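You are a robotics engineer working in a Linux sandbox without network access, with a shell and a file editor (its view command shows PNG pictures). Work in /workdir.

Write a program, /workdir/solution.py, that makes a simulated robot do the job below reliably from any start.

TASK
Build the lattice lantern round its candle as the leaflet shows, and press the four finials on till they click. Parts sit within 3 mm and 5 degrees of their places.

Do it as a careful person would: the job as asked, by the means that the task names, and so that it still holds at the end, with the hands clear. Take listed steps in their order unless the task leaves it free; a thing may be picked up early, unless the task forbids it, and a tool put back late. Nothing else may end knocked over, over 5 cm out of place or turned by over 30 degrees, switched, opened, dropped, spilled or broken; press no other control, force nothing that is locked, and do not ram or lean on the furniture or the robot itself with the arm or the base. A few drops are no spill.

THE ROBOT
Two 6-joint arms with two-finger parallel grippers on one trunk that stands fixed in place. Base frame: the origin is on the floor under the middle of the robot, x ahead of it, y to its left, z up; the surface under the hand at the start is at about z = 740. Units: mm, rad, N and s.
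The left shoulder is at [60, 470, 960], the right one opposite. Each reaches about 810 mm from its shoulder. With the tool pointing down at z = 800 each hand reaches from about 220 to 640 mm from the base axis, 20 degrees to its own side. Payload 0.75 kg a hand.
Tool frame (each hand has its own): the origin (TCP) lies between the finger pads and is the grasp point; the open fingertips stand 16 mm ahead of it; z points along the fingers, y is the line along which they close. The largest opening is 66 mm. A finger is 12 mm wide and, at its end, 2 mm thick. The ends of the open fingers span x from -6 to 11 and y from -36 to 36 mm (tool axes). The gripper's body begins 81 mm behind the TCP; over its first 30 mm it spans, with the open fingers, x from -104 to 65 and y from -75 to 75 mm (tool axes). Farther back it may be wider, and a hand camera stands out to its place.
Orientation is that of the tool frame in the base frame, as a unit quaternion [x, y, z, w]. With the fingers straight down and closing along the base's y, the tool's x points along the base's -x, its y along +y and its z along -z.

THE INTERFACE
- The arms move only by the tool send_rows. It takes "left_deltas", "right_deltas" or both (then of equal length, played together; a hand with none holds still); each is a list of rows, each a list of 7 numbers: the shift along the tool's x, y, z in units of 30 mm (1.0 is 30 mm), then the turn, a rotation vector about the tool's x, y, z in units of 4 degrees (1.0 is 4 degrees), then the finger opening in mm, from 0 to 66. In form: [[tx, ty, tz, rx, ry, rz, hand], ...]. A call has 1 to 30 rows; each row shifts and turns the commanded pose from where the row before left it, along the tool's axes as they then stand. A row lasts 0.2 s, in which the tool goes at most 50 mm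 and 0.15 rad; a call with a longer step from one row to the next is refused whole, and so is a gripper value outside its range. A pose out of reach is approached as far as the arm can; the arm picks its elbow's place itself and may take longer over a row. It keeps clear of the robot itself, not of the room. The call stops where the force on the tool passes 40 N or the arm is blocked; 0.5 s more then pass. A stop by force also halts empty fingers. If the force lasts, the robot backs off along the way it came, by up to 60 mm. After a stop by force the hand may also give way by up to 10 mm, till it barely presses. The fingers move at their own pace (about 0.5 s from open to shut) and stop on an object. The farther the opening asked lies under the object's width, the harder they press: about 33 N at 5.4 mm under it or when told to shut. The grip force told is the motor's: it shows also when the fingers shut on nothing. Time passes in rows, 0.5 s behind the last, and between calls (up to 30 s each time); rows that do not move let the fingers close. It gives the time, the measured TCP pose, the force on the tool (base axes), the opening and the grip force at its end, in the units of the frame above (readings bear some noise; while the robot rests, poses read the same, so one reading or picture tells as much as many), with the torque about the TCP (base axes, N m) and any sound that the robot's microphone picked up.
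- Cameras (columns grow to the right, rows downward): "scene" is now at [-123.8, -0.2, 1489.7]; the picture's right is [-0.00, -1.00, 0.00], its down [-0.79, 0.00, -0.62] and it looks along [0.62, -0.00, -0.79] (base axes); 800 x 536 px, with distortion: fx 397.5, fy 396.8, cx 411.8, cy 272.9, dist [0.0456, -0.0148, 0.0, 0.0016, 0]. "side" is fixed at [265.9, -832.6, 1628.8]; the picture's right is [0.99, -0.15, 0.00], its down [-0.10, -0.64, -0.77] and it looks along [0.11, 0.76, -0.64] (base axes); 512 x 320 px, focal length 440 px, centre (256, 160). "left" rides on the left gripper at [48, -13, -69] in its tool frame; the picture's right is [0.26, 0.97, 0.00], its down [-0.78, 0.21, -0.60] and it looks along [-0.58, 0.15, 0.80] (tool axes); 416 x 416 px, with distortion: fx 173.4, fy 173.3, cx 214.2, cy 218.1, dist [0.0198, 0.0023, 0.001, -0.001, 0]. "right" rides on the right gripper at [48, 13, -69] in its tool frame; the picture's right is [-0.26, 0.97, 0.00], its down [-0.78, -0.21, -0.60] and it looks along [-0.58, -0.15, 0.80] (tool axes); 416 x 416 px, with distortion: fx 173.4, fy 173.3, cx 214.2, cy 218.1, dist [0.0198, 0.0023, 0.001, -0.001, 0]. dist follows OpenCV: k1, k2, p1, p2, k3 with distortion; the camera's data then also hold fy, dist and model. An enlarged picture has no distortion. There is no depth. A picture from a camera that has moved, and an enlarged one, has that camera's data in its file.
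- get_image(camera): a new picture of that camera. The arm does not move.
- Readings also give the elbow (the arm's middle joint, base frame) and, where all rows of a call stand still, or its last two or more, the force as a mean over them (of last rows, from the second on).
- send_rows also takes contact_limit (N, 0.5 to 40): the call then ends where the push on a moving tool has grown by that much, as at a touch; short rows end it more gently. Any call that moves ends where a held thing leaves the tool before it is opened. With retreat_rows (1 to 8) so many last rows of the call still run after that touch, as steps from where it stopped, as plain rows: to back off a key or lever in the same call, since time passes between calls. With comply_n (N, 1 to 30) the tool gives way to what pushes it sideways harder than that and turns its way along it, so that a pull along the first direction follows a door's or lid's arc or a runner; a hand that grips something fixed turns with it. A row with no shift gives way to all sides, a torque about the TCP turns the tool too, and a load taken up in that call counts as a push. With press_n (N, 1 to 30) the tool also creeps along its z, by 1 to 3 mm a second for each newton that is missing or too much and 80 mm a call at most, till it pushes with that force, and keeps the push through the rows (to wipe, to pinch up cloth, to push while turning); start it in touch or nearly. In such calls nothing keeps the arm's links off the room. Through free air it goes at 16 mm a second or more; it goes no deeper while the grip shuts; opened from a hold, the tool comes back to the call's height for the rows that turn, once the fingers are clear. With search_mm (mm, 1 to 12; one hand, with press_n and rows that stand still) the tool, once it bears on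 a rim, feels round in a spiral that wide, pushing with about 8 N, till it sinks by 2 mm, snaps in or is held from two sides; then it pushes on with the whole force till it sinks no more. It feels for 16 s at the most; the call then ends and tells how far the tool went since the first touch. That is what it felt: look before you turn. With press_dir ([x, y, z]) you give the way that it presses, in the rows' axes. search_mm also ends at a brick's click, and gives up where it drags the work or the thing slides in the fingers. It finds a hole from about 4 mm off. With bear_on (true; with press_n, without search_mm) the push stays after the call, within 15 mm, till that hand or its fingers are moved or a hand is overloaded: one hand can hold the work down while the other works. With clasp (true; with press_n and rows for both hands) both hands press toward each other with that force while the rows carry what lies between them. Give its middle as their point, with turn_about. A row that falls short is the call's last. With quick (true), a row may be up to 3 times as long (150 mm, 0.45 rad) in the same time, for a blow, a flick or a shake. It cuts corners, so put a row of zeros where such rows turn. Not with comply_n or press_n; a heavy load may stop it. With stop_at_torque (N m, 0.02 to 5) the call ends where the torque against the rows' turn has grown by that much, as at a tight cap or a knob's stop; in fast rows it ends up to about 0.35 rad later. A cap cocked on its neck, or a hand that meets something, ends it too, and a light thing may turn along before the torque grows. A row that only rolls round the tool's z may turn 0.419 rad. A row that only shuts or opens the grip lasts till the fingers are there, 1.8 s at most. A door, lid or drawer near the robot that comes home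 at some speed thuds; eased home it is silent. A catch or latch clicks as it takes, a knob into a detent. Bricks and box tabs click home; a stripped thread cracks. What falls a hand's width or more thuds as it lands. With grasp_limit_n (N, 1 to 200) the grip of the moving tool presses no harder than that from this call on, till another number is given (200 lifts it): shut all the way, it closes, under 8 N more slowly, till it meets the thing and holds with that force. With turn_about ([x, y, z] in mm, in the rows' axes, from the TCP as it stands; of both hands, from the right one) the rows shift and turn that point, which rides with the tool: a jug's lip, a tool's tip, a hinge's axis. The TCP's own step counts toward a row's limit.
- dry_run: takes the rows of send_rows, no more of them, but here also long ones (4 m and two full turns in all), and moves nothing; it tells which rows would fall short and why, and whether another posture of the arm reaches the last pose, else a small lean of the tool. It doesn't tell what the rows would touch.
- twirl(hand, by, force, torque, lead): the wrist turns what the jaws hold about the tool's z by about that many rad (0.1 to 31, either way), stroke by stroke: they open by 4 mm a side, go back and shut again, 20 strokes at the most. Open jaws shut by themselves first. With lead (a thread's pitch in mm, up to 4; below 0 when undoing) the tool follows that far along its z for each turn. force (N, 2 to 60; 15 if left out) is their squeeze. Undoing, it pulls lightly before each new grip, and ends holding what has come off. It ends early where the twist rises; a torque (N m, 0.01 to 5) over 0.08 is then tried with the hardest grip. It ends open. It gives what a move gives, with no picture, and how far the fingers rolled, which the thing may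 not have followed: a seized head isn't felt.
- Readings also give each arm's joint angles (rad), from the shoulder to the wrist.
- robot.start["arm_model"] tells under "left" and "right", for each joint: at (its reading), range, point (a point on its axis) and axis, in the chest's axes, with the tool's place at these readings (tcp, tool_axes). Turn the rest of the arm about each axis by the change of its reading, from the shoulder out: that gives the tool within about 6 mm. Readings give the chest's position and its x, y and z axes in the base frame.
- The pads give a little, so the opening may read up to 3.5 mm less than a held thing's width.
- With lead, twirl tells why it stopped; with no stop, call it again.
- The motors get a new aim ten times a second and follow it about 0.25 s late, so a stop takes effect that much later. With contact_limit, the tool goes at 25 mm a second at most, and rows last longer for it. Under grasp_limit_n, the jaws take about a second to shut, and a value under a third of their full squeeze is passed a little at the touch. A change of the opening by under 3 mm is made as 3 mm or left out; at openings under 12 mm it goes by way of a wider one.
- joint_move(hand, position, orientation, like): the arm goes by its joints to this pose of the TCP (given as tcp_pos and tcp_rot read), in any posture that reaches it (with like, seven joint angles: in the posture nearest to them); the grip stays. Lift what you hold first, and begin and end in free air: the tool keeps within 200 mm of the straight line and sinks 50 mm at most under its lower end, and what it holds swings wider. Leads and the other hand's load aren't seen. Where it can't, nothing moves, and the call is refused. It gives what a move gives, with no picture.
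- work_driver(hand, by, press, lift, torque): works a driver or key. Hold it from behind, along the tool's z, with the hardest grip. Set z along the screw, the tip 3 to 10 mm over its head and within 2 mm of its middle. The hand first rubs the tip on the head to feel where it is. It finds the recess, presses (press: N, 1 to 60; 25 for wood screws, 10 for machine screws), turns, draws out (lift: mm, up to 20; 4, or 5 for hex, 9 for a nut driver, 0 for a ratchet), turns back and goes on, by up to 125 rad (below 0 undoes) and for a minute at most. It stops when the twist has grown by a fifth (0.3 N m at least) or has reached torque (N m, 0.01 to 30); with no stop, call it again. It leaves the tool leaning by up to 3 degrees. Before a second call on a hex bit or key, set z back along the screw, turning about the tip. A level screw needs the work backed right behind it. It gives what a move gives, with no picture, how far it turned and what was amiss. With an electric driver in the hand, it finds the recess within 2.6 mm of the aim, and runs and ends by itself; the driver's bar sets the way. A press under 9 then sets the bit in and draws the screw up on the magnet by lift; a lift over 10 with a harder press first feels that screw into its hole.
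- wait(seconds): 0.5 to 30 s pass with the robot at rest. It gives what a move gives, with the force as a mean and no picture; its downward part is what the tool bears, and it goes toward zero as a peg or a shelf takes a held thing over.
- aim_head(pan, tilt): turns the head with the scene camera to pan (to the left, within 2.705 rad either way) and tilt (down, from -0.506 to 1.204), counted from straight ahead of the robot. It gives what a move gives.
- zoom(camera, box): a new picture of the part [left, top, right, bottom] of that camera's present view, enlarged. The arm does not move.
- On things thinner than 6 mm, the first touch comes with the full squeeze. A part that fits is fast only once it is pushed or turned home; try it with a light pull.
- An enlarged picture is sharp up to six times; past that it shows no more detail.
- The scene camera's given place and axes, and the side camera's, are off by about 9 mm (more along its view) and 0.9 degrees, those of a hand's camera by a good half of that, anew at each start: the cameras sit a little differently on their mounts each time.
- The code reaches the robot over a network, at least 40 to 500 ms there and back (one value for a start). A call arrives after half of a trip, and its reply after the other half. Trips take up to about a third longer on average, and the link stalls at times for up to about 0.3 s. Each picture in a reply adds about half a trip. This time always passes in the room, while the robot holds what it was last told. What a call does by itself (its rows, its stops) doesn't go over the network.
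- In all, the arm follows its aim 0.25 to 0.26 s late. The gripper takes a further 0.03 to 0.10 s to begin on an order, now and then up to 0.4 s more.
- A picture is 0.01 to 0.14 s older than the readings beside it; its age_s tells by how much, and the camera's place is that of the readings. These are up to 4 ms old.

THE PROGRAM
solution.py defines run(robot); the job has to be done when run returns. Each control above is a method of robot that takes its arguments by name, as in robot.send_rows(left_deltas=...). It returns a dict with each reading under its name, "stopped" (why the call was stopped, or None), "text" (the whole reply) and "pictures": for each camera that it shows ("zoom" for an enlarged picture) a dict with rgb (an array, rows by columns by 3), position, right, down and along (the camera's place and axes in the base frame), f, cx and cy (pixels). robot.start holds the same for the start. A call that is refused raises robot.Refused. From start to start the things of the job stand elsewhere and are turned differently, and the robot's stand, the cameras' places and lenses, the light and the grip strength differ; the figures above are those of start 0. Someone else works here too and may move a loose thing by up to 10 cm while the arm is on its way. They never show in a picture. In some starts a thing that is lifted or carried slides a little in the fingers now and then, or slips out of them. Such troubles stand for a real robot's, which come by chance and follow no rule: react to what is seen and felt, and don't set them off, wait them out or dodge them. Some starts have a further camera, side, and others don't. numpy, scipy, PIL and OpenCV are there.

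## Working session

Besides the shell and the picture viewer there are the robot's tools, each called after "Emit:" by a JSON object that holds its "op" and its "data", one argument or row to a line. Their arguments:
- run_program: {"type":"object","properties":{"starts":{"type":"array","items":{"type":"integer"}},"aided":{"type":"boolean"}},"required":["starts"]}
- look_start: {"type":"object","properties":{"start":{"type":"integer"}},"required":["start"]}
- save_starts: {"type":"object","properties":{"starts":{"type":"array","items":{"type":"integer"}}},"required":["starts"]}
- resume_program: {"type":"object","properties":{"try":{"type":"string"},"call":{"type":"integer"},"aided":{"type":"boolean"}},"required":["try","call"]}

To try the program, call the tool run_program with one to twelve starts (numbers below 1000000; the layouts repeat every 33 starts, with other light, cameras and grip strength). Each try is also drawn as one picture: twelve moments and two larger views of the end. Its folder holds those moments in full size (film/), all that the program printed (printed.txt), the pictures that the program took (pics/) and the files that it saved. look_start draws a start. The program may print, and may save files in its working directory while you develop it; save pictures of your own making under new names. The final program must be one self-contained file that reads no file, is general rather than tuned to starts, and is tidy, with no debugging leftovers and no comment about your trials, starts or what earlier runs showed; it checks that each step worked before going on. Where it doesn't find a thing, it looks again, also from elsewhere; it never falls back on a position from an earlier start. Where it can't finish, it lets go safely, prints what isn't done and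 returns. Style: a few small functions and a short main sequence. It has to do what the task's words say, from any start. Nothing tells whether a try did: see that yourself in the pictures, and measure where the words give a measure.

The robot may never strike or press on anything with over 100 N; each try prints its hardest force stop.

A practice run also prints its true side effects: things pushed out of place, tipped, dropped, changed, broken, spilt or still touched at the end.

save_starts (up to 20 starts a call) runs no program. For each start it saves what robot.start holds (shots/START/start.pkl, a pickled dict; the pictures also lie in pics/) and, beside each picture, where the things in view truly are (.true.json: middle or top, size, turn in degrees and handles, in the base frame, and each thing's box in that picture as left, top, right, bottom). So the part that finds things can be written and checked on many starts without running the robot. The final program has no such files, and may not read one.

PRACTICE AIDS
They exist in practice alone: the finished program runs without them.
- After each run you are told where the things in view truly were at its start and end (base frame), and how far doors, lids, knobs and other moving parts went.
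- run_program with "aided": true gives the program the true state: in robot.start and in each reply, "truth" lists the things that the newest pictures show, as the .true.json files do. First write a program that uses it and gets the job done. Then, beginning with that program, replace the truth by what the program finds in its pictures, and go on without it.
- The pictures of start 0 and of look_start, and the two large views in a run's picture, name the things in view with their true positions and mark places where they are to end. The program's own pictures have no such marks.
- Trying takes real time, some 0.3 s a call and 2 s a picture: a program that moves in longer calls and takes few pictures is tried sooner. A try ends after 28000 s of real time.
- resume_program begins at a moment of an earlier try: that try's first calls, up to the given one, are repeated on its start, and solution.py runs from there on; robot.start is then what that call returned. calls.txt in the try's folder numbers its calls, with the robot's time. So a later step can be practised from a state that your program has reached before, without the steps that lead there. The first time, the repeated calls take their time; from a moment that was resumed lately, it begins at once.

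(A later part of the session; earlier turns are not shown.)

```bash
cd /workdir; cat src/10_geometry.py src/20_shapes.py src/22_parts.py src/90_main.py src/98_debug.py; cat dev/build.sh dev/ck.py dev/lib.py dev/y1.py
```

```text
"""Builds the lattice lantern. Lengths are in mm, angles in rad, poses are 4 x 4 matrices."""
import contextlib
import copy
import functools
import itertools
import re

import cv2
import numpy as np
from scipy.optimize import linear_sum_assignment
from scipy.spatial import ConvexHull
from scipy.spatial.transform import Rotation

TABLE = 740.0
DEG = np.pi / 180
QUARTER = np.pi / 2


# ---------------------------------------------------------------- poses

def pose(place=(0, 0, 0), axes=np.eye(3)):
    m = np.eye(4)
    m[:3, :3], m[:3, 3] = axes, place
    return m


def shift(x=0.0, y=0.0, z=0.0):
    return pose((x, y, z))


def turn(axis, angle):
    """Turn about "x", "y" or "z"; an array of angles gives an array of poses."""
    i, j = {"x": (1, 2), "y": (2, 0), "z": (0, 1)}[axis]
    m = np.tile(np.eye(4), np.shape(angle) + (1, 1))
    m[..., i, i] = m[..., j, j] = np.cos(angle)
    m[..., j, i] = np.sin(angle)
    m[..., i, j] = -np.sin(angle)
    return m


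inv = np.linalg.inv


def apply(m, points):
    return np.asarray(points) @ np.swapaxes(m[..., :3, :3], -1, -2) + (
        m[:3, 3] if m.ndim == 2 else m[..., None, :3, 3])


def from_twist(twist):
    return pose(twist[:3], Rotation.from_rotvec(twist[3:]).as_matrix())


def to_twist(m):
    return np.r_[m[:3, 3], Rotation.from_matrix(m[:3, :3]).as_rotvec()]


def carried(a, b):
    """The matrix that turns a twist about pose a into the same move about pose b."""
    m = inv(b) @ a
    return np.block([[m[:3, :3], np.cross(m[:3, 3], m[:3, :3].T).T], [np.zeros((3, 3)), m[:3, :3]]])


def apart(a, b):
    """Distance and angle between two poses."""
    twist = to_twist(inv(a) @ b)
    return np.linalg.norm(twist[:3]), np.linalg.norm(twist[3:])


def heading(m):
    return np.arctan2(m[1, 0], m[0, 0])


def spread(*values):
    """Uncertainty of a pose from three values in mm and three in degrees."""
    return np.array(values) * [1, 1, 1, DEG, DEG, DEG]


# ---------------------------------------------------------------- shapes of the things

CORNERS = [(-1, -1), (1, -1), (1, 1), (-1, 1)]


class Shape:
    """Edges and coloured spots to be matched in pictures, and convex solids that hide and obstruct."""

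    def __init__(self, name=""):
        self.name = name
        self.points, self.tangents = np.zeros((0, 3)), np.zeros((0, 3))
        self.profiles, self.solids, self.hulls, self.spots = [], [], [], []

    def paint(self, colour, *points):
        self.spots += [(colour, point) for point in points]
        return self

    def unpainted(self):
        bare = copy.copy(self)
        bare.spots = []
        return bare

    def add(self, points, tangents):
        self.points = np.vstack([self.points, points])
        self.tangents = np.vstack([self.tangents, tangents])
        return self

    def line(self, a, b, step=6.0):
        way = np.subtract(b, a, dtype=float)
        length = np.linalg.norm(way)
        n = max(2, round(length / step))
        return self.add(a + np.outer(np.arange(1, n + 1) / (n + 1), way), np.tile(way / length, (n, 1)))

    def loop(self, corners, step=6.0):
        for a, b in zip(corners, corners[1:] + corners[:1]):
            self.line(a, b, step)
        return self

    def square(self, half, z, at=(0, 0), step=6.0):
        hx, hy = np.broadcast_to(half, 2)
        return self.loop([(at[0] + a * hx, at[1] + b * hy, z) for a, b in CORNERS], step)

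    def arc(self, radius, z, angles, at=(0, 0)):
        c, s = np.cos(angles), np.sin(angles)
        return self.add(np.c_[at[0] + radius * c, at[1] + radius * s, z + 0 * c], np.c_[-s, c, 0 * c])

    def circle(self, radius, z, at=(0, 0), n=24):
        return self.arc(radius, z, np.arange(n) * 2 * np.pi / n, at)

    def solid(self, corners):
        self.solids.append(np.unique(np.round(ConvexHull(corners).equations, 4), axis=0))
        self.hulls.append(np.array(corners, float))
        return self

    def block(self, half, z0, z1, at=(0, 0), step=None):
        """A box; with a step, its edges are matched too."""
        hx, hy = np.broadcast_to(half, 2)
        corners = [(at[0] + a * hx, at[1] + b * hy) for a, b in CORNERS]
        if step:
            self.square(half, z0, at, step).square(half, z1, at, step)
            for corner in corners:
                self.line((*corner, z0), (*corner, z1), step)
        return self.solid([(*corner, z) for corner in corners for z in (z0, z1)])

    def turned(self, *profile):
        """A convex body round the z axis, from (radius, z) pairs."""
        self.profiles.append(profile)
        around = np.arange(16) * np.pi / 8
        return self.solid([(r * np.cos(a), r * np.sin(a), z) for r, z in profile for a in around])

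    def outline(self, eye):
        """Edge points and their directions, with the contours of round bodies as seen from the eye."""
        seen, bearing = Shape().add(self.points, self.tangents), np.arctan2(eye[1], eye[0])
        for profile, side in itertools.product(self.profiles, (-1, 1)):
            before = None
            for (r0, z0), (r1, z1) in zip(profile, profile[1:]):
                cosine = (r0 + (r1 - r0) * (eye[2] - z0) / (z1 - z0)) / (np.hypot(*eye[:2]) + 1e-9)
                a = bearing + side * np.arccos(np.clip(cosine, -1, 1))
                if abs(cosine) < 0.98:
                    seen.line((r0 * np.cos(a), r0 * np.sin(a), z0), (r1 * np.cos(a), r1 * np.sin(a), z1), 2.5)
                if before is not None:
                    seen.arc(r0, z0, np.linspace(before, a, int(r0 * abs(a - before) / 2.5) + 2)[1:-1])
                before = a
        return seen.points, seen.tangents

    def hides(self, eye, points):
        hidden = np.zeros(len(points), bool)
        for planes in self.solids:
            rate = (points - eye) @ planes[:, :3].T
            meet = -(planes[:, :3] @ eye + planes[:, 3] + 0.15) / np.where(abs(rate) < 1e-9, 1e-9, rate)
            enter, leave = np.where(rate < 0, meet, 0).max(1), np.where(rate >= 0, meet, 1).min(1)
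            hidden |= np.maximum(enter, 0) < np.minimum(leave, 1)
        return hidden

    def distance(self, points):
        """From the boxes round the solids to each point; below zero inside."""
        gaps = [np.maximum(hull.min(0) - points, points - hull.max(0)) for hull in self.hulls]
        return np.min([np.linalg.norm(np.maximum(g, 0), axis=-1) + np.minimum(g.max(-1), 0) for g in gaps], 0)


def base_shape():
    shape = Shape("base").block(75, 0, 22, step=8).turned((29, 22), (29, 28)).circle(24.5, 28).circle(29, 28)
    for a, b in CORNERS:
        shape.square(6.2, 22, (54 * a, 54 * b), 3).paint("walnut", (30 * a, 55 * b, 22), (55 * a, 30 * b, 22))
    return shape.paint("walnut", (0, 0, 22))


def post_shape():
    """The origin is under the shaft; the grooves face +x and +y."""
    shape = Shape("post").block(10, 0, 130).block(5.9, -15, 0, step=3).square(10, 0, step=4)
    shape.turned((4, 130), (4, 153.4), (2.4, 155)).circle(2.4, 155, n=8)
    section = [(-10, -10), (10, -10), (10, -3), (5, -3), (5, 3), (10, 3),
               (10, 10), (3, 10), (3, 5), (-3, 5), (-3, 10), (-10, 10)]
    for corner in section:
        if 5 not in corner:
            shape.line((*corner, 0), (*corner, 130), 10)
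    shape.loop([(*corner, 130) for corner in section], 4)
    return shape.paint("walnut", (0, 0, 115), (0, 0, 70), (0, 0, 25)).paint("maple", (0, 0, 147))


def pane_shape():
    shape = Shape("pane").block((48.5, 2.5), 0, 129, step=8)
    for y in (-2.5, 2.5):
        shape.loop([(-38.8, y, 8.7), (38.8, y, 8.7), (38.8, y, 120.3), (-38.8, y, 120.3)], 10)
        for flank in (-1.25, 1.25):
            for x in (-19.5, 0, 19.5):
                shape.add([(x + flank, y, z) for z in (20, 58, 77, 112)], [(0, 0, 1)] * 4)
            for z in (30.7, 45.8, 89.8, 103.8):
                shape.add([(x, y, z + flank) for x in (-30, -10, 10, 30)], [(1, 0, 0)] * 4)
    return shape.paint("maple", (-30, 0, 125), (30, 0, 125), (-44, 0, 95), (44, 0, 95))


def crown_shape():
    shape = Shape("crown")
    for (a, b), z in itertools.product(CORNERS, (0, 14)):
        shape.circle(4.4, z, (54 * a, 54 * b), 10).line((70 * a, 70 * b, z / 2), (70 * a, 70 * b, 7 + z / 2))
        shape.paint("walnut", (54 * a, 30 * b, 14) if z else (30 * a, 54 * b, 14))
    for side, z in ((-53, 0), (53, 14)):
        shape.block((17, 70), 0, 14, (side, 0)).block((70, 17), 0, 14, (0, side))
        shape.square(70, z, step=8).square(36, z, step=8)
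    return shape


def grille_shape():
    shape = Shape("grille").block(42, 6, 11, step=6).block(35.5, 0, 6)
    shape.turned((7, 11), (10, 24), (10, 32), (7, 35)).circle(7, 35, n=12)
    for a, b in itertools.product((-21, 0, 21), repeat=2):
        if a or b:
            shape.square(7, 11, (a, b), 5).paint("cherry", (a * 5 / 3, b * 5 / 3, 11))
    return shape


def hand_shape(opening):
    shape = Shape("hand")
    for side in (-1, 1):
        shape.solid([(x, side * (opening / 2 + y), z) for z, xs, ys in
                     ((16, (-4, 6), (0, 2)), (-24, (-17, 18), (3, 18)), (-38, (-22, 23), (4, 21)),
                      (-54, (-16, 16), (5, 21))) for x in xs for y in ys])
    shape.block((22, 68), -82, -54).block(32, -135, -82).block(30, -230, -135)
    return shape.block((30, 22), -125, -82, (-76, 0))


BASE, POST, PANE, CROWN, GRILLE = base_shape(), post_shape(), pane_shape(), crown_shape(), grille_shape()
SOCKET = (Shape("socket").turned((24, 0), (24, 22)).circle(24, 0).circle(24, 22).circle(20.5, 22)
          .paint("brass", *[(22 * a, b, 11) for a in (-1, 1) for b in (-8, 0, 8)]))
CANDLE = (Shape("candle").turned((18.5, 0), (18.5, 48.5)).circle(18.5, 0, n=16).circle(17, 50, n=32)
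          .turned((2, 50), (4.1, 57), (1, 68)).paint("flame", (0, 0, 57), (0, 0, 59), (0, 0, 61))
          .paint("wax", (0, 0, 20), (0, 12, 45), (0, -12, 45)))
FINIAL = (Shape("finial").turned((9, 0), (9, 17), (6, 21.5), (1, 25)).circle(9, 0, n=16).circle(4.5, 0, n=10)
          .paint("maple", (0, 0, 11), (0, 0, 17), *[(3.5 * a, 3.5 * b, 9) for a, b in CORNERS]))
POST_RACK = (Shape("post rack").block((105.5, 17.3), 0, 20, (84, 0), 10)
             .paint("pine", (-17, 0, 20), (-21, 0, 10)))
PANE_RACK = (Shape("pane rack").block((102, 58.2), 0, 36, (81, 0), 10)
             .paint("pine", (-14, 0, 36), (-21, -40, 18), (-21, 40, 18)))
LEAFLET = Shape("leaflet").square((201, 157), 0, (0, 157), 12).block((206, 162), -100, 0, (0, 157))
RACKS = {POST: (POST_RACK, [shift(56 * k, 0, 20) @ turn("z", -QUARTER) for k in range(4)]),
         PANE: (PANE_RACK, [shift(54 * k, 0, 6) @ turn("z", -QUARTER) for k in range(4)])}

# Each part's places in the frame of the base.
ROUND = turn("z", np.arange(24) * 15 * DEG)
SQUARE = turn("z", np.arange(4) * QUARTER)
SEATS = {SOCKET: [shift(z=22)],
         CANDLE: [shift(z=26)],
         POST: list(SQUARE @ shift(-54, -54, 22)),
         PANE: list(SQUARE @ shift(0, -54, 22)),
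         CROWN: [shift(z=152)],
         FINIAL: list(SQUARE @ shift(-54, -54, 166)),
         GRILLE: [shift(z=160)]}


# ---------------------------------------------------------------- the job

def look_around(bench, arms, shape):
    """Searches with the hands' cameras for a part that the head's does not show."""
    for x, y in itertools.product((0.8, 0.25), (0.15, 0.5, 0.85)):
        arm, spot = arms[y < 0.6], np.r_[bench.low + (x, y) * (bench.high - bench.low), TABLE]
        options = lookouts(arm, [spot], (200, 240), obstacles(bench))
        if len(options):
            travel(arm, arm.tool(options[arm.camera(options)[:, 2, 2].argmin()]), obstacles(bench))
            bench.search_missing(arm, arm.view(), arm.body())
            park(arm, bench)
        if any(thing.state != "built" for thing in bench.all(shape)):
            return
    raise Trouble(f"a {shape.name} was not found")


def find_bench(robot):
    for pan, tilt in ((0.0, 0.9), (0.12, 0.8), (-0.12, 1.0)):
        with contextlib.suppress(Trouble):
            return Bench(robot, pan, tilt)
    raise Trouble("the racks, the base or the leaflet were not found")


def bring_base_near(bench, arms):
    """Clears the way and slides the base to where the hands reach all round it."""
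    sites = list(rate_sites(bench, arms))
    for _ in range(12):
        move = choose_site(bench, arms, sites)
        path = slide_path(bench.base.pose, move.goal)
        blocking = in_the_way(bench, path)[:1]
        if blocking:
            keep_free = [(BASE, where) for where in path] + [(Shape().block(110, 0, 22), move.goal)]
            seat = move.goal @ SEATS[blocking[0].shape][0]
            perform(bench, carry, next_move(bench, arms, blocking, [seat], keep_free))
        else:
            perform(bench, slide_base, move)
        distance, angle = apart(bench.base.pose, move.goal)
        if distance < 12 and angle < 8 * DEG:
            return
    raise Trouble("the base could not be brought near")


def assemble(bench, arms, shape):
    """Fills all seats of one kind of part, and presses each finial on until it clicks."""
    for _ in range(8 + 4 * len(SEATS[shape])):
        checkpoint(bench.robot, bench, arms)
        parts = [thing for thing in bench.all(shape) if thing.state != "built"]
        unclicked = [thing for thing in bench.all(shape) if shape is FINIAL and thing.state == "built"
                     and not thing.clicked and thing.presses < 3]
        if unclicked:
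            unclicked[0].presses += 1
            perform(bench, press_on, pressing_move(bench, arms, unclicked[0]))
        elif not bench.free_seats(shape):
            return
        elif parts:
            perform(bench, carry, next_move(bench, arms, parts, bench.free_seats(shape)))
        else:
            look_around(bench, arms, shape)
    raise Trouble(f"a {shape.name} could not be put in its place")


def run(robot):
    robot = Counted(robot); SNAPS[0] = 0  # trace
    if RESUME: return resumed(robot)  # trace
    arms, left_to_do = [Arm(robot, side) for side in ("left", "right")], list(SEATS)
    arms[0].other, arms[1].other = arms[::-1]
    try:
        for arm in arms:
            clear_the_view(arm)
        bench = find_bench(robot)
        for arm in arms:
            arm.errors[6:9] = arms[0].errors[6:9]
            calibrate(arm, bench)
            park(arm, bench)
        bench.survey()
        bring_base_near(bench, arms)
        while left_to_do:
            assemble(bench, arms, left_to_do[0])
            del left_to_do[0]
    except Trouble as trouble:
        print(f"Stopped: {trouble}. Not done: {', '.join(shape.name for shape in left_to_do)}.")
        return
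    silent = sum(not finial.clicked for finial in bench.all(FINIAL))
    print(f"Not done: {silent} of the finials did not click." if silent else "The lantern is built.")


SNAPS = [0]


def trace(*values):
    with np.printoptions(precision=2, suppress=True, linewidth=200):
        with open("trace.txt", "a") if "Counted" in globals() and "NoRobot" not in globals() else contextlib.nullcontext() as f:
            say(*[round(float(v), 2) if isinstance(v, (float, np.floating)) else v for v in values], file=f)


say = print


def print(*values, **options):
    say(*values, **options)
    if "NoRobot" not in globals(): trace("PRINT", *values)


def snap(name, view, placed, cover=()):
    SNAPS[0] += 1
    im = np.uint8(view.image)[..., ::-1].copy()
    scale = max(1, 800 // max(im.shape))
    im = cv2.resize(im, None, fx=scale, fy=scale, interpolation=cv2.INTER_CUBIC)
    for i, (shape, where) in enumerate(placed):
        for u in (view.project(view.edges(shape, where, [*placed[:i], *placed[i + 1:], *cover])[0]) + .5) * scale - .5:
            cv2.circle(im, (int(round(u[0] * 8)), int(round(u[1] * 8))), 9, (0, 255, 0) if i == 0 else (255, 255, 0), -1, cv2.LINE_AA, 3)
    cv2.imwrite(f"s{SNAPS[0]:03d}_{name}.jpg", im)
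    trace(f"      [s{SNAPS[0]:03d}]")
#!/bin/bash
# build.sh [extra files]: solution.py from the sources
cd /workdir; cat src/[0-9]*.py "$@" > solution.py; python -m py_compile solution.py; wc -l solution.py


import pickle, io, os


class Counted:
    def __init__(s, robot, n=0): s.robot, s.n = robot, n
    def __getattr__(s, name):
        a = getattr(s.robot, name)
        if not callable(a) or name == 'Refused': return a
        def call(**k):
            s.n += 1
            return a(**k)
        return call


def named():
    return {**{s.name: s for s in (BASE, POST, PANE, CROWN, GRILLE, SOCKET, CANDLE, FINIAL, POST_RACK, PANE_RACK)},
            **{k: v for k, v in globals().items() if isinstance(v, type) and k in ('Arm', 'Bench', 'View', 'Thing')}}


def checkpoint(robot, bench, arms):
    ids = {id(v): k for k, v in named().items()}; ids[id(robot)] = 'robot'
    class P(pickle.Pickler):
        def persistent_id(s, o): return ids.get(id(o))
    for arm in arms: arm.reply = {k: v for k, v in arm.reply.items() if k != 'pictures'}
    with open(f'ck{robot.n}.pkl', 'wb') as f: P(f).dump((bench, arms))
    trace('CHECKPOINT', robot.n, [(t.shape.name[:3]) for t in bench.all('built')])


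def restore(robot, path):
    objs = {**named(), 'robot': robot}
    class U(pickle.Unpickler):
        def persistent_load(s, k): return objs[k]
    robot.n = int(os.path.basename(path)[2:-4])
    bench, arms = U(open(path, 'rb')).load()
    arms[0].other, arms[1].other = arms[::-1]; arms[0].load = arms[1].load = None
    for t in bench.things:
        if not hasattr(t, 'clicked'): t.clicked, t.presses = t.state == 'built', 0
    if not hasattr(bench, 'room'):
        bench.room = np.full(GRID.shape[:2], 999.0)
    return bench, arms


def resumed(robot):
    bench, arms = restore(robot, RESUME)
    try:
        for shape in SEATS: assemble(bench, arms, shape)
        print("DONE", [t.clicked for t in bench.all(FINIAL)])
    except Trouble as t:
        print("Stopped", t)
"""dev loader: from lib import *"""
import glob,json,pickle,os,sys,time
from PIL import Image
_src=''.join(open(f).read() for f in sorted(glob.glob('/workdir/src/[0-9]*.py')))
exec(compile(_src,'src','exec'),globals())
np.set_printoptions(precision=2,suppress=True,linewidth=160)
from mont import mont
def load(path):
    path=path[:-4] if path.endswith('.png') else path
    d=json.load(open(path+'.json'));d['rgb']=np.array(Image.open(path+'.png').convert('RGB'));v=View(d);v.rgb=d['rgb'];return v
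def draw(view,placed,scale=1,color=(0,255,0),cover=()):
    im=getattr(view,'rgb',None)
    if im is None: im=np.uint8(view.image)
    im=cv2.resize(im,None,fx=scale,fy=scale,interpolation=cv2.INTER_CUBIC)
    for i,(sh,O) in enumerate(placed):
        P,D=view.edges(sh,O,placed[:i]+placed[i+1:]+list(cover))
        for u in (view.project(P)+.5)*scale-.5: cv2.circle(im,(int(round(u[0]*8)),int(round(u[1]*8))),7,color,-1,cv2.LINE_AA,3)
    return Image.fromarray(im)
def truth(s):
    return json.load(open(f'/workdir/shots/{s%33}/pics/000_scene.true.json'))['things']
def fit_dims(maker,params,items,sigma=(5,5,5,2,2,2),iters=6,prior=2.0,verbose=True):
    """items: list of [views, pose, cover]; every item has its own pose."""
    names=list(params);x=np.array([params[k] for k in names],float);x0=x.copy()
    sg=spread(*sigma);M0=[it[1] for it in items];tw=np.zeros((len(items),6))
    for width in [3,2]+[1.3]*(iters-2):
        sh=maker(**dict(zip(names,x)));alt=[maker(**dict(zip(names,x+1e-4*e))) for e in np.eye(len(x))]
        n=len(x)+6*len(items);H=np.zeros((n,n));g=np.zeros(n);H[:len(x),:len(x)]=np.eye(len(x))/prior**2;g[:len(x)]=(x0-x)/prior**2;rr=[]
        for k,it in enumerate(items):
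            M=it[1];sl=np.r_[np.arange(len(x)),len(x)+6*k+np.arange(6)]
            H[sl[-6:],sl[-6:]]+=sg**-2.;g[sl[-6:]]-=tw[k]/sg**2
            for v in it[0]:
                eye=apply(inv(M),v.pose[:3,3]);P0,_=sh.outline(eye);P,D=v.edges(sh,M,it[2] if len(it)>2 else ())
                if not len(P): continue
                idx=np.linalg.norm(apply(M,P0)[None]-P[:,None],axis=2).argmin(1)
                S,G=v.across(P,D,8);r,w=nearest_edges(S,width);cols=[]
                for a in alt:
                    P1=a.outline(eye)[0]
                    cols.append((((P1-P0)[idx]@M[:3,:3].T)*G).sum(1)*1e4 if len(P1)==len(P0) else np.zeros(len(P)))
                J=np.c_[np.array(cols).T,G,np.cross(P-M[:3,3],G)]
                H[np.ix_(sl,sl)]+=J.T@(J*w[:,None]);g[sl]+=J.T@(w*r);rr.append((np.sum(w*r*r),np.sum(w),len(w)))
        d=np.linalg.solve(H,g);x=x+d[:len(x)];tw+=d[len(x):].reshape(-1,6)
        for k,it in enumerate(items): it[1]=pose(M0[k][:3,3]+tw[k,:3],Rotation.from_rotvec(tw[k,3:]).as_matrix()@M0[k][:3,:3])
    sd=np.sqrt(np.diag(np.linalg.inv(H)));a=np.sum(rr,0)
    if verbose: print(' '.join(f'{k}={v:.2f}({s:.2f})' for k,v,s in zip(names,x,sd)),'rms',np.sqrt(a[0]/a[1]).round(2),'q',(a[1]/a[2]).round(2))
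    return dict(zip(names,x))
exec(open('/workdir/dev/ck.py').read(),globals())
class NoRobot: pass
def ck(path): return restore(NoRobot(),'/workdir/runs/'+path)
from lib import *
b,arms=ck('025_start131/ck862.pkl')
for t in b.things:
    if t.state!='built': print(t.shape.name,t.state,t.pose[:3,3],t.pose[:3,2],heading(t.pose)/DEG)
print('leaflet',b.leaflet[:3,3],heading(b.leaflet)/DEG)
parts=[t for t in b.all(FINIAL) if t.state!='built']
m=next_move(b,arms,parts,b.free_seats(FINIAL))
T=m.thing.pose@m.grip;print(T);q=m.arm.joints_for(T);print(q)
c,r=m.arm.spheres(q[None],18,32)
for sh,w in obstacles(b,m.thing):
    d=sh.distance(apply(inv(w),c[0]))-r
    if d.min()<40: print(sh.name,d.min(),apply(inv(T),c[0][d.argmin()]),c[0][d.argmin()])
print(m.arm.links(q)[0][:3,3])
```

```bash
cd /workdir; cat src/45_bench.py src/40_search.py
```

```text
# ---------------------------------------------------------------- what is on the bench

class Trouble(Exception):
    """A step did not work out."""


class Stuck(Trouble):
    """A part has gone most of the way into its place, and is best let go of there."""


def resting(count, span, *attitudes):
    """Poses on the table at the origin: each attitude at so many headings."""
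    return [shift(z=TABLE) @ turn("z", span * k / count) @ attitude
            for attitude in attitudes or [np.eye(4)] for k in range(count)]


def lying(radius, length):
    return shift(z=radius) @ turn("y", QUARTER) @ shift(z=-length / 2)


UPRIGHT = resting(1, 0)
FALLEN_POST = [lying(10, 130) @ roll for roll in SQUARE]
# How the parts may lie on the table: as they are laid out, and after a fall.
RESTS = {CROWN: [resting(18, QUARTER, shift(z=6))],
         GRILLE: [resting(12, QUARTER)],
         SOCKET: [UPRIGHT],
         CANDLE: [UPRIGHT, resting(24, 4 * QUARTER, lying(18.5, 50))],
         FINIAL: [resting(24, 4 * QUARTER, lying(9, 25)), UPRIGHT],
         POST: [resting(48, 4 * QUARTER, *FALLEN_POST)],
         PANE: [resting(48, 4 * QUARTER, lying(2.5, 129) @ SQUARE[1])]}
PUT_DOWN = {GRILLE: UPRIGHT, SOCKET: UPRIGHT, CANDLE: UPRIGHT, CROWN: resting(3, QUARTER),
            FINIAL: UPRIGHT + resting(8, 4 * QUARTER, lying(9, 25))}
ON_TABLE, PROPPED = spread(3, 3, 1, 0.6, 0.6, 5), spread(3, 3, 4, 3, 3, 3)  # the crown lies on laths
IN_SEAT = spread(1, 1, 7, 2, 2, 1.5)
FOUND, FAINT = 0.42, 0.25  # the share of its edges that has to show of a thing sought, and of one just put there


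def corners_of(placed):
    return np.vstack([apply(where, hull) for shape, where in placed for hull in shape.hulls])


def middle_of(placed):
    corners = corners_of(placed)
    return (corners.min(0) + corners.max(0)) / 2


def moved(move, placed):
    return [(shape, move @ where) for shape, where in placed]


class Thing:
    def __init__(self, shape, where, state="loose"):
        self.shape, self.pose, self.state = shape, where, state  # fixed, racked, loose, held, put or built
        self.clicked, self.presses = False, 0


class Bench:
    """The things on the table, in the frame of the head camera, levelled to the table top."""

    def __init__(self, robot, pan, tilt):
        self.robot, self.things, self.cells = robot, [], GRID.reshape(-1, 3)
        robot.aim_head(pan=pan, tilt=tilt)
        self.wide = View(robot.get_image(camera="scene")["pictures"]["scene"])
        self.find_fixtures()
        self.survey()

    def all(self, *kinds):
        """The things that have one of these shapes or states."""
        return [thing for thing in self.things if thing.shape in kinds or thing.state in kinds]

    def placed(self, *left_out):
        return [(thing.shape, thing.pose) for thing in self.things
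                if thing not in left_out and thing.state not in ("held", *left_out)]

    def free_seats(self, shape):
        built = [thing.pose for thing in self.all(shape) if thing.state == "built"]
        return [seat for seat in self.base.pose @ np.array(SEATS[shape])
                if all(apart(seat, where)[0] > 20 for where in built)]

    def slots(self, shape):
        """The ways in which a part can stand in its rack."""
        rack, slots = RACKS.get(shape, (None, []))
        return [self.all(rack)[0].pose @ slot @ twist for slot in slots for twist in SQUARE[:4 if shape is POST else 1]]

    def shows(self, points, *left_out):
        """Which of these points no thing hides from the head camera."""
        return in_sight(self.wide.pose[:3, 3], points, self.placed(*left_out))

    def view(self, points, margin=10):
        """The head camera's picture of these points."""
        pixels = self.wide.project(points)
        size = np.array(self.wide.image.shape[1::-1])
        half = size * np.clip(((np.ptp(pixels, axis=0) / 2 + margin) / size).max(), 1 / 12, 1 / 2)
        middle = np.clip((pixels.min(0) + pixels.max(0)) / 2, half, size - half)
        box = [int(v) for v in (*(middle - half), *(middle + half))]
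        view = View(self.robot.zoom(camera="scene", box=box)["pictures"]["zoom"])
        view.pose = self.wide.pose
        return view

    def overview(self):
        return self.view(self.cells + [0, 0, TABLE], 4)

    def search(self, eye, overview, body, rests, sigma, known):
        """The pose of a body that an overview shows and a closer picture by the same eye bears out, or None."""
        for poses in itertools.islice(likely_places(overview, body, rests, known, self.cells), 4):
            view = eye.view(corners_of(moved(poses[0], body)))
            pivot = pose(middle_of(moved(poses[0], body)), overview.pose[:3, :3] if sigma[2] > 9 else np.eye(3))
            fits = [(*match([view], moved(where, body), pivot, sigma, known), where) for where in poses]
            move, quality, _, where = max(fits, key=lambda fit: fit[1])
            colours = likeness(view, moved(move @ where, body), known)
            trace("search", body[0][0].name, (move @ where)[:3, 3], quality, colours)
            if quality > FOUND and colours > 0.58:
                return move @ where
        return None

    def level(self, overview, standing):
        """Corrects the camera's height and tilt so that these things stand flat on the table."""
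        places = np.array([thing.pose[:3, 3] for thing in standing])
        middle = self.wide.pose[:3, 3]
        weight, pull = inv(np.diag([15.0, DEG, DEG]) ** 2), np.zeros(3)
        for thing, place in zip(standing, places):
            x, y, _ = place - middle
            effect = np.array([[1, y, -x], [0, 1, 0], [0, 0, 1]])
            trust = effect.T @ np.diag([0.7, 0.2 * DEG, 0.2 * DEG] ** np.array(-2.0))
            weight += trust @ effect
            pull += trust @ [TABLE - place[2], thing.pose[1, 2], -thing.pose[0, 2]]
        move = pose(middle) @ from_twist(np.r_[0, 0, np.linalg.solve(weight, pull), 0]) @ pose(-middle)
        self.wide.pose = overview.pose = move @ self.wide.pose
        for thing in self.things:
            thing.pose = move @ thing.pose

    def find_fixtures(self):
        """Finds the racks with their parts, the base, the table's edges and the leaflet."""
        overview, standing = self.overview(), []
        racks = [(rack, [(part, slot) for slot in slots], UPRIGHT) for part, (rack, slots) in RACKS.items()]
        for shape, parts, rests in [*racks, (BASE, [], resting(18, QUARTER))]:
            where = self.search(self, overview, [(shape, np.eye(4)), *parts], rests, spread(3, 3, 15, 1, 1, 2),
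                                self.placed())
            if where is None:
                raise Trouble(f"the {shape.name} was not found")
            standing.append(Thing(shape, where, "fixed" if parts else "built"))
            self.things += [standing[-1]] + [Thing(part, where @ slot, "racked") for part, slot in parts]
            self.level(overview, standing)
        self.base = standing[-1]
        self.find_edges(overview)
        self.find_leaflet()

    def find_edges(self, overview):
        """The table's near and side edges, from the bare top in front of the racks."""
        bare = sample(overview, colour_map(overview, "table"), GRID + [0, 0, TABLE]) > 0.5
        x, y = GRID[:, 0, 0], GRID[0, :, 1]
        racks = np.array([rack.pose[:2, 3] for rack in self.all(POST_RACK, PANE_RACK)])
        between = (y > racks[:, 1].min()) & (y < racks[:, 1].max())
        rows = np.flatnonzero((bare[:, between].mean(1) < 0.3) & (x < racks[:, 0].min() - 30))
        front = x[rows.max() + 1] if len(rows) else x[0]
        off = bare[(x > front) & (x < front + 200)].mean(0) < 0.12
        right = np.max(y, where=off & (y < racks[:, 1].min() - 90), initial=y[0])
        left = np.min(y, where=off & (y > racks[:, 1].max() + 90), initial=y[-1])
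        trace("edges", front - racks[:, 0].min(), right, left)
        self.low, self.high = np.array([front, right]), np.array([racks[:, 0].max() + 300, left])
        self.cells = self.cells[((self.cells[:, :2] > self.low - 9) & (self.cells[:, :2] < self.high + 30)).all(1)]

    def find_leaflet(self):
        behind = self.cells[self.cells[:, 0] > self.high[0] - 80]
        view = self.view(np.vstack([behind + [0, 0, TABLE], behind + [80, 0, TABLE + 310]]))
        rests = [shift(z=TABLE) @ turn("z", angle * DEG - QUARTER) @ turn("x", 75 * DEG) for angle in range(-12, 13, 3)]
        for poses in likely_places(view, [(LEAFLET, np.eye(4))], rests, self.placed(), behind):
            move, _, _ = match([view], [(LEAFLET, poses[0])], pose(poses[0][:3, 3]), ON_TABLE, self.placed())
            self.leaflet = move @ poses[0]
            trace("leaflet", self.leaflet[:2, 3] - self.all(POST_RACK)[0].pose[:2, 3], heading(self.leaflet) / DEG + 90, _.diagonal()[:3], (self.leaflet - poses[0])[:3, 3])
            return
        raise Trouble("the leaflet was not found")

    def refit(self, things, sigma, view=None, enough=FOUND):
        """The move that lays these things onto a picture, by default a close one; None if they are not there."""
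        body, known = [(thing.shape, thing.pose) for thing in things], self.placed(*things)
        close = view is None
        view = view or self.view(corners_of(body))
        move, quality, _ = refine(view, body, pose(middle_of(body)), sigma, known)
        if close or quality < 0.5: trace("refit", close, things[0].shape.name, quality, to_twist(inv(pose(middle_of(body))) @ move @ pose(middle_of(body))) / spread(1, 1, 1, 1, 1, 1))
        if close: snap("refit", view, moved(move, body), known)
        return move if quality > enough else None

    def follow_lantern(self, overview):
        """Measures where the lantern stands, and searches for it if it has been moved."""
        built, sigma = self.all("built"), spread(3, 3, 0.3, 0.1, 0.1, 3)
        move = self.refit(built, sigma)
        if move is None:
            body = [(thing.shape.unpainted(), inv(self.base.pose) @ thing.pose) for thing in built]
            rests = resting(20, QUARTER, turn("z", heading(self.base.pose) - QUARTER / 2))
            where = self.search(self, overview, body, rests, sigma, self.placed("built", "put", "loose"))
            if where is None:
                raise Trouble("the lantern was not found")
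            move = where @ inv(self.base.pose)
        for thing in built + [thing for thing in self.all("put") if self.seats(thing)]:
            thing.pose = move @ thing.pose

    def seats(self, thing):
        """Whether a part sits upright at one of the free seats."""
        return thing.pose[2, 2] > np.cos(4 * DEG) and any(
            apart(seat, thing.pose)[0] < 2.6 for seat in self.free_seats(thing.shape))

    def survey(self, doubtful=()):
        """Checks where everything is, and searches for what is gone or has not been seen yet."""
        overview = self.overview()
        self.follow_lantern(overview)
        for thing in list(self.things):
            in_view = self.shows(apply(thing.pose, thing.shape.points), thing).mean() > 0.3
            if thing.state == "built" and thing in doubtful and in_view and thing is not self.base:
                if self.refit([thing], SLIGHT / 2, enough=FAINT) is None:
                    thing.state = "put"
            if thing.state == "put" or thing.state in ("loose", "racked") and in_view:
                self.check(thing, overview)
        self.search_missing(self, overview)
        self.map_bare_table(overview)
        trace("built", *[f"{t.shape.name[:3]}:{self.shows(apply(t.pose, t.shape.points), t).mean():.1f}/{match([overview], [(t.shape, t.pose)], t.pose, SLIGHT, self.placed(t))[1]:.2f}" for t in self.all("built")])

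    def map_bare_table(self, overview):
        """Notes how far each cell of the table is from anything that is neither table top nor a known thing."""
        plain = np.maximum(colour_map(overview, "table"), silhouettes(overview, self.placed(), 4))
        bare = np.uint8(sample(overview, plain, GRID + [0, 0, TABLE]) > 0.2)
        self.room = CELL * cv2.distanceTransform(cv2.medianBlur(bare, 3), cv2.DIST_L2, 3)

    def check(self, thing, overview):
        """Follows a thing that has shifted, counts one as built that sits right, and forgets one that is gone."""
        if thing.state != "put":
            move = self.refit([thing], ON_TABLE, overview)
            if move is not None and apart(thing.pose, move @ thing.pose)[0] < 3:
                return
        seated = self.seats(thing)
        sigma = IN_SEAT if seated else PROPPED if thing.shape is CROWN else ON_TABLE
        move = self.refit([thing], sigma, enough=FAINT if seated and thing.shape is FINIAL else FOUND)
        if move is None:
            self.things.remove(thing)
        elif seated and (move @ thing.pose - thing.pose)[2, 3] < 3.5 and move[2, 2] > np.cos(4 * DEG):
            thing.state = "built"
        else:
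            thing.pose, thing.state = move @ thing.pose, "loose"
            for slot, twin in itertools.product(self.slots(thing.shape), SQUARE[::2 if thing.shape is PANE else 4]):
                distance, angle = apart(slot @ twin, thing.pose)
                if distance < 5 and angle < 8 * DEG:
                    thing.pose, thing.state = slot, "racked"

    def search_missing(self, eye, overview, cover=()):
        for shape, choices in RESTS.items():
            for rests in choices:
                while len(self.all(shape)) < len(SEATS[shape]):
                    where = self.search(eye, overview, [(shape, np.eye(4))], rests,
                                        PROPPED if shape is CROWN else ON_TABLE, [*self.placed(), *cover])
                    if where is None:
                        break
                    self.things.append(Thing(shape, where))


# ---------------------------------------------------------------- searching the table

# Middle and width of each colour's redness, yellowness and lightness, against the table top.
COLOURS = {"walnut": ((0.185, 0.13, -0.95), (0.06, 0.08, 0.55)),
           "cherry": ((0.22, 0.15, -0.25), (0.05, 0.06, 0.30)),
           "maple": ((0.16, 0.23, -0.40), (0.055, 0.075, 0.60)),
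           "pine": ((0.135, 0.32, -0.50), (0.05, 0.07, 0.75)),
           "brass": ((0.14, 0.62, -0.60), (0.13, 0.42, 0.95)),
           "flame": ((0.20, 0.38, -0.50), (0.08, 0.15, 0.40)),
           "wax": ((0.02, 0.05, -0.05), (0.06, 0.10, 0.55)),
           "table": ((-0.01, 0.0, -0.10), (0.06, 0.07, 0.60))}
CELL = 3.0
GRID = np.stack(np.meshgrid(np.arange(220, 790, CELL), np.arange(-540, 570, CELL), [0.0], indexing="ij"), -1)[:, :, 0]


def sample(view, image, points):
    pixels = np.float32(view.project(points).reshape(-1, 2))
    values = [cv2.remap(image, chunk[None], None, cv2.INTER_LINEAR)[0]
              for chunk in np.array_split(pixels, len(pixels) // 30000 + 1)]
    return np.concatenate(values).reshape(np.shape(points)[:-1] + image.shape[2:])


def silhouettes(view, placed, grown=0.0):
    mask = np.zeros(view.image.shape[:2], np.uint8)
    for shape, where in placed:
        for hull in shape.hulls:
            cv2.fillConvexPoly(mask, cv2.convexHull(np.int32(np.rint(view.project(apply(where, hull))))), 1)
    return cv2.distanceTransform(1 - mask, cv2.DIST_L2, 3) <= grown


def table_white(view):
    seen = sample(view, view.image, GRID.reshape(-1, 3) + [0, 0, TABLE])
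    grey = seen[np.ptp(seen, axis=1) < 0.2 * seen.max(1)]
    return np.median(grey[grey[:, 1] > 0.6 * np.percentile(grey[:, 1], 90)], 0)


def colour_map(view, colour):
    """How well each pixel fits a colour."""
    red, green, blue = np.log((view.image + 8) / (table_white(view) + 8)).transpose(2, 0, 1)
    mean, width = np.float32(COLOURS[colour])
    shade = 1 - 0.6 * np.minimum(green, 0)
    misfit = np.square((np.dstack([(red - green) / shade, (green - blue) / shade, green]) - mean) / width)
    return np.float32(np.exp(-0.5 * np.square(misfit).sum(2)))


def edge_maps(view):
    """How strong an edge lies near each pixel, for eight directions of its course."""
    dx, dy = (cv2.Sobel(view.image, -1, k, 1 - k) / 8 for k in (1, 0))
    xx, xy, yy = (dx * dx).sum(2), (dx * dy).sum(2), (dy * dy).sum(2)
    light = cv2.blur(view.image.mean(2), (7, 7)) + 40
    maps = []
    for angle in np.arange(8) * np.pi / 8:
        c, s = float(np.cos(angle)), float(np.sin(angle))
        along = np.maximum(c * c * xx + 2 * c * s * xy + s * s * yy, 0)
        strength = np.maximum(np.sqrt(abs(xx + yy - along)) - np.sqrt(along), 0) / light
        maps.append(cv2.blur(cv2.dilate(strength / (strength + 0.05), np.ones((3, 3))), (3, 3)))
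    return maps


def likeness(view, body, known):
    """How well the colours of a body show at its spots, and not round about it."""
    spots = [(colour, apply(where, spot)) for shape, where in body for colour, spot in shape.spots]
    if not spots:
        return 1.0
    maps = {colour: colour_map(view, colour) for colour in dict(spots)}
    free = ~silhouettes(view, known, 1)
    scale = view.focal / np.linalg.norm(spots[0][1] - view.pose[:3, 3])
    around = silhouettes(view, body, 9 * scale) & ~silhouettes(view, body, 3 * scale) & free
    inside = np.mean([sample(view, maps[colour], spot) for colour, spot in spots])
    return inside * (1 - maps[spots[0][0]][around].sum() / (around.sum() + 1))


def likely_places(view, body, rests, known, cells):
    """Where on the table a body may be, likeliest first; for each place its likeliest resting poses."""
    explained = silhouettes(view, known, 1)
    colours = {colour: np.where(explained, np.float32(0.3), colour_map(view, colour))
               for colour in {colour for shape, _ in body for colour, _ in shape.spots}}
    edges = [np.where(explained, np.float32(0.3), strength) for strength in edge_maps(view)]
    scores = np.zeros((len(rests), len(cells)))
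    for rest, score in zip(rests, scores):
        spots = [(colours[name], apply(rest @ where, spot)) for shape, where in body for name, spot in shape.spots]
        left, missing = np.arange(len(cells)), np.zeros(len(cells))
        for fits, spot in spots:
            if len(left):
                missing[left] += (1 - sample(view, fits, cells[left] + spot)) / len(spots)
                left = left[missing[left] < 0.48]
        if len(left):
            middle = cells[left[missing[left].argmin()]]
            placed = [(shape, shift(*middle) @ rest @ where) for shape, where in body]
            points, tangents = map(np.vstack, zip(*[edges_in_sight(view.pose[:3, 3], *part, placed)
                                                    for part in placed]))
            course = view.project(points + tangents) - view.project(points)
            bins = np.rint(np.arctan2(course[:, 1], course[:, 0]) * 8 / np.pi).astype(int) % 8
            picked = np.unique(np.linspace(0, len(points) - 1, 70).astype(int))
            score[left] = (1 - missing[left]) * np.mean(
                [sample(view, edges[bins[i]], cells[left] + points[i] - middle) for i in picked], 0)
    best = scores.max(0)
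    while best.max() > 0.18:
        distance = np.linalg.norm(cells - cells[best.argmax()], axis=1)
        near = np.flatnonzero(distance < 8)
        yield [shift(*cells[near[scores[k, near].argmax()]]) @ rests[k]
               for k in np.argsort(-scores[:, near].max(1))[:6] if scores[k, near].max() > 0]
        best[distance < 17] = 0
```

```bash
cd /workdir; grep -n "PRINT" runs/028_start162/trace.txt runs/028_start154/trace.txt runs/028_start157/trace.txt runs/028_start139/trace.txt | cut -c1-200 | head -50; tail -40 runs/028_start162/trace.txt | cut -c1-220
```

```text
runs/028_start162/trace.txt:173:PRINT Handling the base: stopped in row 16 (left hand): the held thing left the tool; the commanded pose is now the measured one.
runs/028_start162/trace.txt:367:PRINT Handling the post: the left hand is held back.
runs/028_start162/trace.txt:434:PRINT Handling the post: stopped in row 12 (left hand): the force on the tool passed its limit at 40 N (the readings are from after the stop); the commanded pose is now
runs/028_start162/trace.txt:545:PRINT Handling the post: a pose is out of reach.
runs/028_start162/trace.txt:546:PRINT Stopped: the left arm cannot get clear. Not done: post, pane, crown, finial, grille.
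runs/028_start154/trace.txt:103:PRINT Handling the base: the base is not where it was.
runs/028_start154/trace.txt:460:PRINT Handling the post: the left hand is held back.
runs/028_start154/trace.txt:1453:PRINT The lantern is built.
runs/028_start157/trace.txt:60:PRINT Handling the socket: the socket is not where it was.
runs/028_start157/trace.txt:399:PRINT Handling the post: the left hand is held back.
runs/028_start157/trace.txt:412:PRINT Handling the post: the post is not where it was.
runs/028_start157/trace.txt:425:PRINT Handling the post: the post is not where it was.
runs/028_start157/trace.txt:564:PRINT Handling the post: the left hand is held back.
runs/028_start157/trace.txt:1191:PRINT Handling the finial: the finial is not where it was.
runs/028_start157/trace.txt:1205:PRINT Handling the finial: the finial is not where it was.
runs/028_start157/trace.txt:1218:PRINT Handling the finial: the finial is not where it was.
runs/028_start157/trace.txt:1231:PRINT Handling the finial: the finial is not where it was.
runs/028_start157/trace.txt:1244:PRINT Handling the finial: the finial is not where it was.
runs/028_start157/trace.txt:1257:PRINT Handling the finial: the finial is not where it was.
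runs/028_start157/trace.txt:1270:PRINT Handling the finial: the finial is not where it was.
runs/028_start157/trace.txt:1284:PRINT Handling the finial: the finial is not where it was.
runs/028_start157/trace.txt:1297:PRINT Handling the finial: the finial is not where it was.
runs/028_start157/trace.txt:1311:PRINT Handling the finial: the finial is not where it was.
runs/028_start157/trace.txt:1325:PRINT Handling the finial: the finial is not where it was.
runs/028_start157/trace.txt:1339:PRINT Handling the finial: the finial is not where it was.
runs/028_start157/trace.txt:1353:PRINT Handling the finial: the finial is not where it was.
runs/028_start157/trace.txt:1367:PRINT Handling the finial: the finial is not where it was.
runs/028_start157/trace.txt:1381:PRINT Handling the finial: the finial is not where it was.
runs/028_start157/trace.txt:1395:PRINT Handling the finial: the finial is not where it was.
runs/028_start157/trace.txt:1409:PRINT Handling the finial: the finial is not where it was.
runs/028_start157/trace.txt:1423:PRINT Handling the finial: the finial is not where it was.
runs/028_start157/trace.txt:1437:PRINT Handling the finial: the finial is not where it was.
runs/028_start157/trace.txt:1451:PRINT Handling the finial: the finial is not where it was.
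runs/028_start157/trace.txt:1459:PRINT Stopped: a finial could not be put in its place. Not done: finial, grille.
runs/028_start139/trace.txt:224:PRINT Handling the candle: stopped in row 12 (left hand): the force on the tool passed its limit at 41 N (the readings are from after the stop); the commanded pose is n
runs/028_start139/trace.txt:557:PRINT Handling the pane: stopped in row 11 (left hand): the force on the tool passed its limit at 40 N (the readings are from after the stop); the commanded pose is now
runs/028_start139/trace.txt:1279:PRINT The lantern is built.
   creep [ 0.  0.  0.  0. -0. -0.]
   creep [-0.15  0.23 -0.19  0.   -0.02 -0.03]
      slide -0.0 [0.84 0.67] [-0.1  0.1 -0.1] [ 0.6 -0.3 -0.4]
      slide 5.0 [0.8  0.67] [-0.3  0.4 -1.7] [ 0.7 -0.3 -0.5]
      slide 10.0 [0.68 0.45] [ -0.2  -0.  -10.8] [ 1.  -0.1 -9.3]
      slide 15.0 [0.68 0.47] [ -0.4   0.4 -12.3] [  1.3   0.1 -11.6]
      slide 20.0 [0.69 0.42] [ -0.3   0.1 -20.2] [  1.3   0.2 -17. ]
      slide 25.0 [0.69 0.32] [ -0.3   0.1 -25. ] [  1.1   0.2 -22.7]
   settle [2.14 0.37 0.15]
   settle [ 0.37 -1.07 -0.8 ]
   settle [ 0.59 -1.05 -0.61]
   settle [-0.95  1.1  -0.5 ]
   settle [-0.47 -0.09 -0.42]
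over [-0.47 -0.09 17.58 -0.04  0.1  -0.04]
down 8 [ 0.63 -0.08  7.55  0.05 -0.13  0.06] [0.3, -0.7, 0.6]
down 0 [ 0.38  0.34  1.18  0.01 -0.08 -0.08] [-0.9, 1.9, 4.1]
pressed 4 [ 0.29  0.2   1.18 -0.02 -0.08  0.02] [-0.7, 0.4, 7.0]
   creep [ 0.01  0.25  0.16  0.01  0.03 -0.02]
   creep [ 0.26 -0.17  0.09  0.02  0.   -0.02]
   refine watcher seat 0.6 [-0.09  0.23  0.04  0.    0.   -0.12]
   refine watcher part 0.79 [-0.15  0.13  0.2   0.05  0.3   0.04]
   refine holder  seat 0.68 [ 0.25 -0.48  0.07  0.09 -0.03 -0.01]
   refine holder  part 0.7 [-0.84 -0.21  0.95  0.35  0.    0.03]
      [s065]
      [s066]
   slips [ 1.5 -1.5  1.1 -0.4 -0.1  0.4] [ 0.3 -0.2 -1.1 -0.8  0.1  0.2] [ 0.8 -0.9 -1.6 -0.  -0.1 -0.2]
seen [-0.28  0.26  1.41 -0.38  0.15  0.23]
   route -1.19 12.72 [10.45 19.  ]
refit True post 0.77 [ 0.08 -0.11 -0.03  0.01 -0.03  0.02]
      [s067]
refit True post 0.76 [ 0.01 -0.08 -0.02  0.02 -0.16  0.06]
      [s068]
built pos:0.8/0.74 pos:0.8/0.81 pos:0.8/0.75 bas:0.7/0.85 soc:0.4/0.83 can:0.7/0.65
CHECKPOINT 458 ['pos', 'pos', 'pos', 'bas', 'soc', 'can']
plan post 2.08 0 2 0.05 left 15.0
   creep [ 0.18  0.2  -0.02  0.01  0.04 -0.04]
sight post 0.66 [ 1.59 -1.18  1.69 -0.06  0.14  0.02]
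      [s069]
PRINT Handling the post: a pose is out of reach.
PRINT Stopped: the left arm cannot get clear. Not done: post, pane, crown, finial, grille.
```

```bash
cd /workdir; sed -n 355,372p runs/028_start162/trace.txt | cut -c1-200; echo ...; sed -n 424,440p runs/028_start162/trace.txt | cut -c1-200; echo; tail -30 runs/028_start162/calls.txt | cut -c1-260; cat runs/028_start162/printed.txt | cut -c1-400 | head -20
```

```text
built pos:0.8/0.75 bas:0.8/0.87 soc:0.4/0.83 can:0.7/0.64
CHECKPOINT 329 ['pos', 'bas', 'soc', 'can']
plan post 0.21 1 2 0.0 left 10.0
   FORCE [-4.4, 3.6, 2.4]
   creep [ 0.16  0.35  0.65  0.01 -0.02 -0.08]
sight post 0.4 [-0.18  0.76 -0.37  0.17 -0.02  0.48]
      [s044]
   FORCE [3.6, -1.0, 14.2]
   FORCE [2.1, 3.6, 25.0]
   settle [13.71  1.76 30.46]
   FORCE [2.3, 4.6, 32.1]
   settle [13.99  1.25 29.99]
PRINT Handling the post: the left hand is held back.
refit True post 0.76 [ 0.01 -0.01 -0.    0.01  0.01 -0.  ]
      [s045]
refit True post 0.85 [ 0.07 -0.19  0.   -0.   -0.12 -0.03]
      [s046]
built pos:0.8/0.75 bas:0.8/0.87 soc:0.4/0.83 can:0.7/0.64
...
search finial [595.75 217.83 748.91] 0.32 0.1
built pos:0.8/0.73 pos:0.8/0.77 bas:0.8/0.86 soc:0.4/0.83 can:0.7/0.65
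CHECKPOINT 383 ['pos', 'pos', 'bas', 'soc', 'can']
plan post 0.21 0 0 0.16 left 15.0
   creep [ 0.77  0.35  0.56 -0.    0.02 -0.1 ]
sight post 0.6 [ 0.12 -1.58  0.15  1.02 -0.04  0.21]
      [s054]
   FORCE [2.8, -2.9, 17.0]
   FORCE [7.0, -2.8, 37.1]
   settle [10.32 -3.82 33.83]
PRINT Handling the post: stopped in row 12 (left hand): the force on the tool passed its limit at 40 N (the readings are from after the stop); the commanded pose is now the measured one.
refit True post 0.77 [ 0.02 -0.   -0.03  0.   -0.    0.  ]
      [s055]
refit True post 0.83 [ 0.03 -0.06 -0.04 -0.01 -0.09 -0.04]
      [s056]
refit True post 0.82 [ 0.03 -0.05 -0.03  0.01 -0.1   0.01]
      [s057]

434 1200.8 s zoom
435 1200.9 s zoom
436 1201.5 s zoom
437 1201.6 s zoom
438 1203.8 s send_rows
439 1205.2 s send_rows
440 1206.5 s send_rows
441 1207.9 s send_rows
442 1209.3 s send_rows
443 1212.1 s send_rows
444 1214.5 s send_rows
445 1216.3 s send_rows
446 1217.7 s send_rows
447 1217.8 s zoom
448 1217.9 s zoom
449 1219.7 s send_rows
450 1221.1 s send_rows
451 1223.7 s send_rows
452 1230.3 s send_rows
453 1236.9 s send_rows
454 1245.1 s send_rows
455 1247.8 s send_rows
456 1247.8 s zoom
457 1248.0 s zoom
458 1248.5 s zoom
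459 1251.7 s send_rows
460 1253.5 s send_rows
461 1254.5 s send_rows
462 1254.6 s zoom
463 1255.9 s send_rows
Handling the base: stopped in row 16 (left hand): the held thing left the tool; the commanded pose is now the measured one.
Handling the post: the left hand is held back.
Handling the post: stopped in row 12 (left hand): the force on the tool passed its limit at 40 N (the readings are from after the stop); the commanded pose is now the measured one.
Handling the post: a pose is out of reach.
Stopped: the left arm cannot get clear. Not done: post, pane, crown, finial, grille.
```

```bash
cd /workdir; sed -n 214,226p runs/028_start139/trace.txt | cut -c1-200; echo ...; sed -n 545,560p runs/028_start139/trace.txt | cut -c1-200; ls runs/028_start162 | head -20; ls runs/028_start162/film
```

```text
built bas:0.9/0.89 soc:0.7/0.71
CHECKPOINT 200 ['bas', 'soc']
CHECKPOINT 200 ['bas', 'soc']
plan candle 0.18 0 0 0.18 left 0.0
   creep [-0.03  0.43 -0.24 -0.05  0.01 -0.01]
sight candle 0.48 [ 0.17  0.15 -0.13  0.03  0.14  0.  ]
      [s027]
   FORCE [0.5, -0.4, 14.3]
   FORCE [-2.7, 0.5, 34.4]
   settle [ 22.93 -10.69  30.91]
PRINT Handling the candle: stopped in row 12 (left hand): the force on the tool passed its limit at 41 N (the readings are from after the stop); the commanded pose is now the measured one.
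refit True base 0.86 [ 0.03  0.01 -0.05 -0.01 -0.   -0.  ]
      [s028]
...
search finial [575.59 424.54 749.91] 0.28 0.03
search finial [596.22 340.04 749.31] 0.14 0.19
search finial [591.61 425.06 749.03] 0.33 0.18
search finial [570.7  419.39 739.61] 0.17 0.23
built pos:0.8/0.71 pos:0.8/0.73 pos:0.8/0.73 pos:0.8/0.66 bas:0.5/0.88 soc:0.2/0.80 can:0.6/0.59
CHECKPOINT 447 ['pos', 'pos', 'pos', 'pos', 'bas', 'soc', 'can']
CHECKPOINT 447 ['pos', 'pos', 'pos', 'pos', 'bas', 'soc', 'can']
plan pane 2.91 0 1 0.69 left 24.0
   creep [ 0.05  0.03 -0.94  0.05 -0.03  0.03]
sight pane 0.47 [ 0.71  0.23  1.7  -0.06  0.17  0.05]
      [s074]
   FORCE [-8.8, 10.4, 5.0]
PRINT Handling the pane: stopped in row 11 (left hand): the force on the tool passed its limit at 40 N (the readings are from after the stop); the commanded pose is now the measured one.
refit True post 0.67 [-0.04 -0.01  0.05  0.   -0.03  0.  ]
      [s075]
refit True finial 0.73 [-0. -0. -0. -0. -0. -0.]
calls.txt
ck205.pkl
ck245.pkl
ck287.pkl
ck329.pkl
ck342.pkl
ck383.pkl
ck400.pkl
ck458.pkl
film
film.png
pics
printed.txt
s001_refit.jpg
s002_refit.jpg
s003_sight.jpg
s004_look.jpg
s005_refit.jpg
s006_refit.jpg
s007_sight.jpg
00_0s.png
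01_33s.png
02_78s.png
03_110s.png
04_174s.png
05_282s.png
06_395s.png
07_558s.png
08_773s.png
09_915s.png
10_1081s.png
11_1257s.png
```

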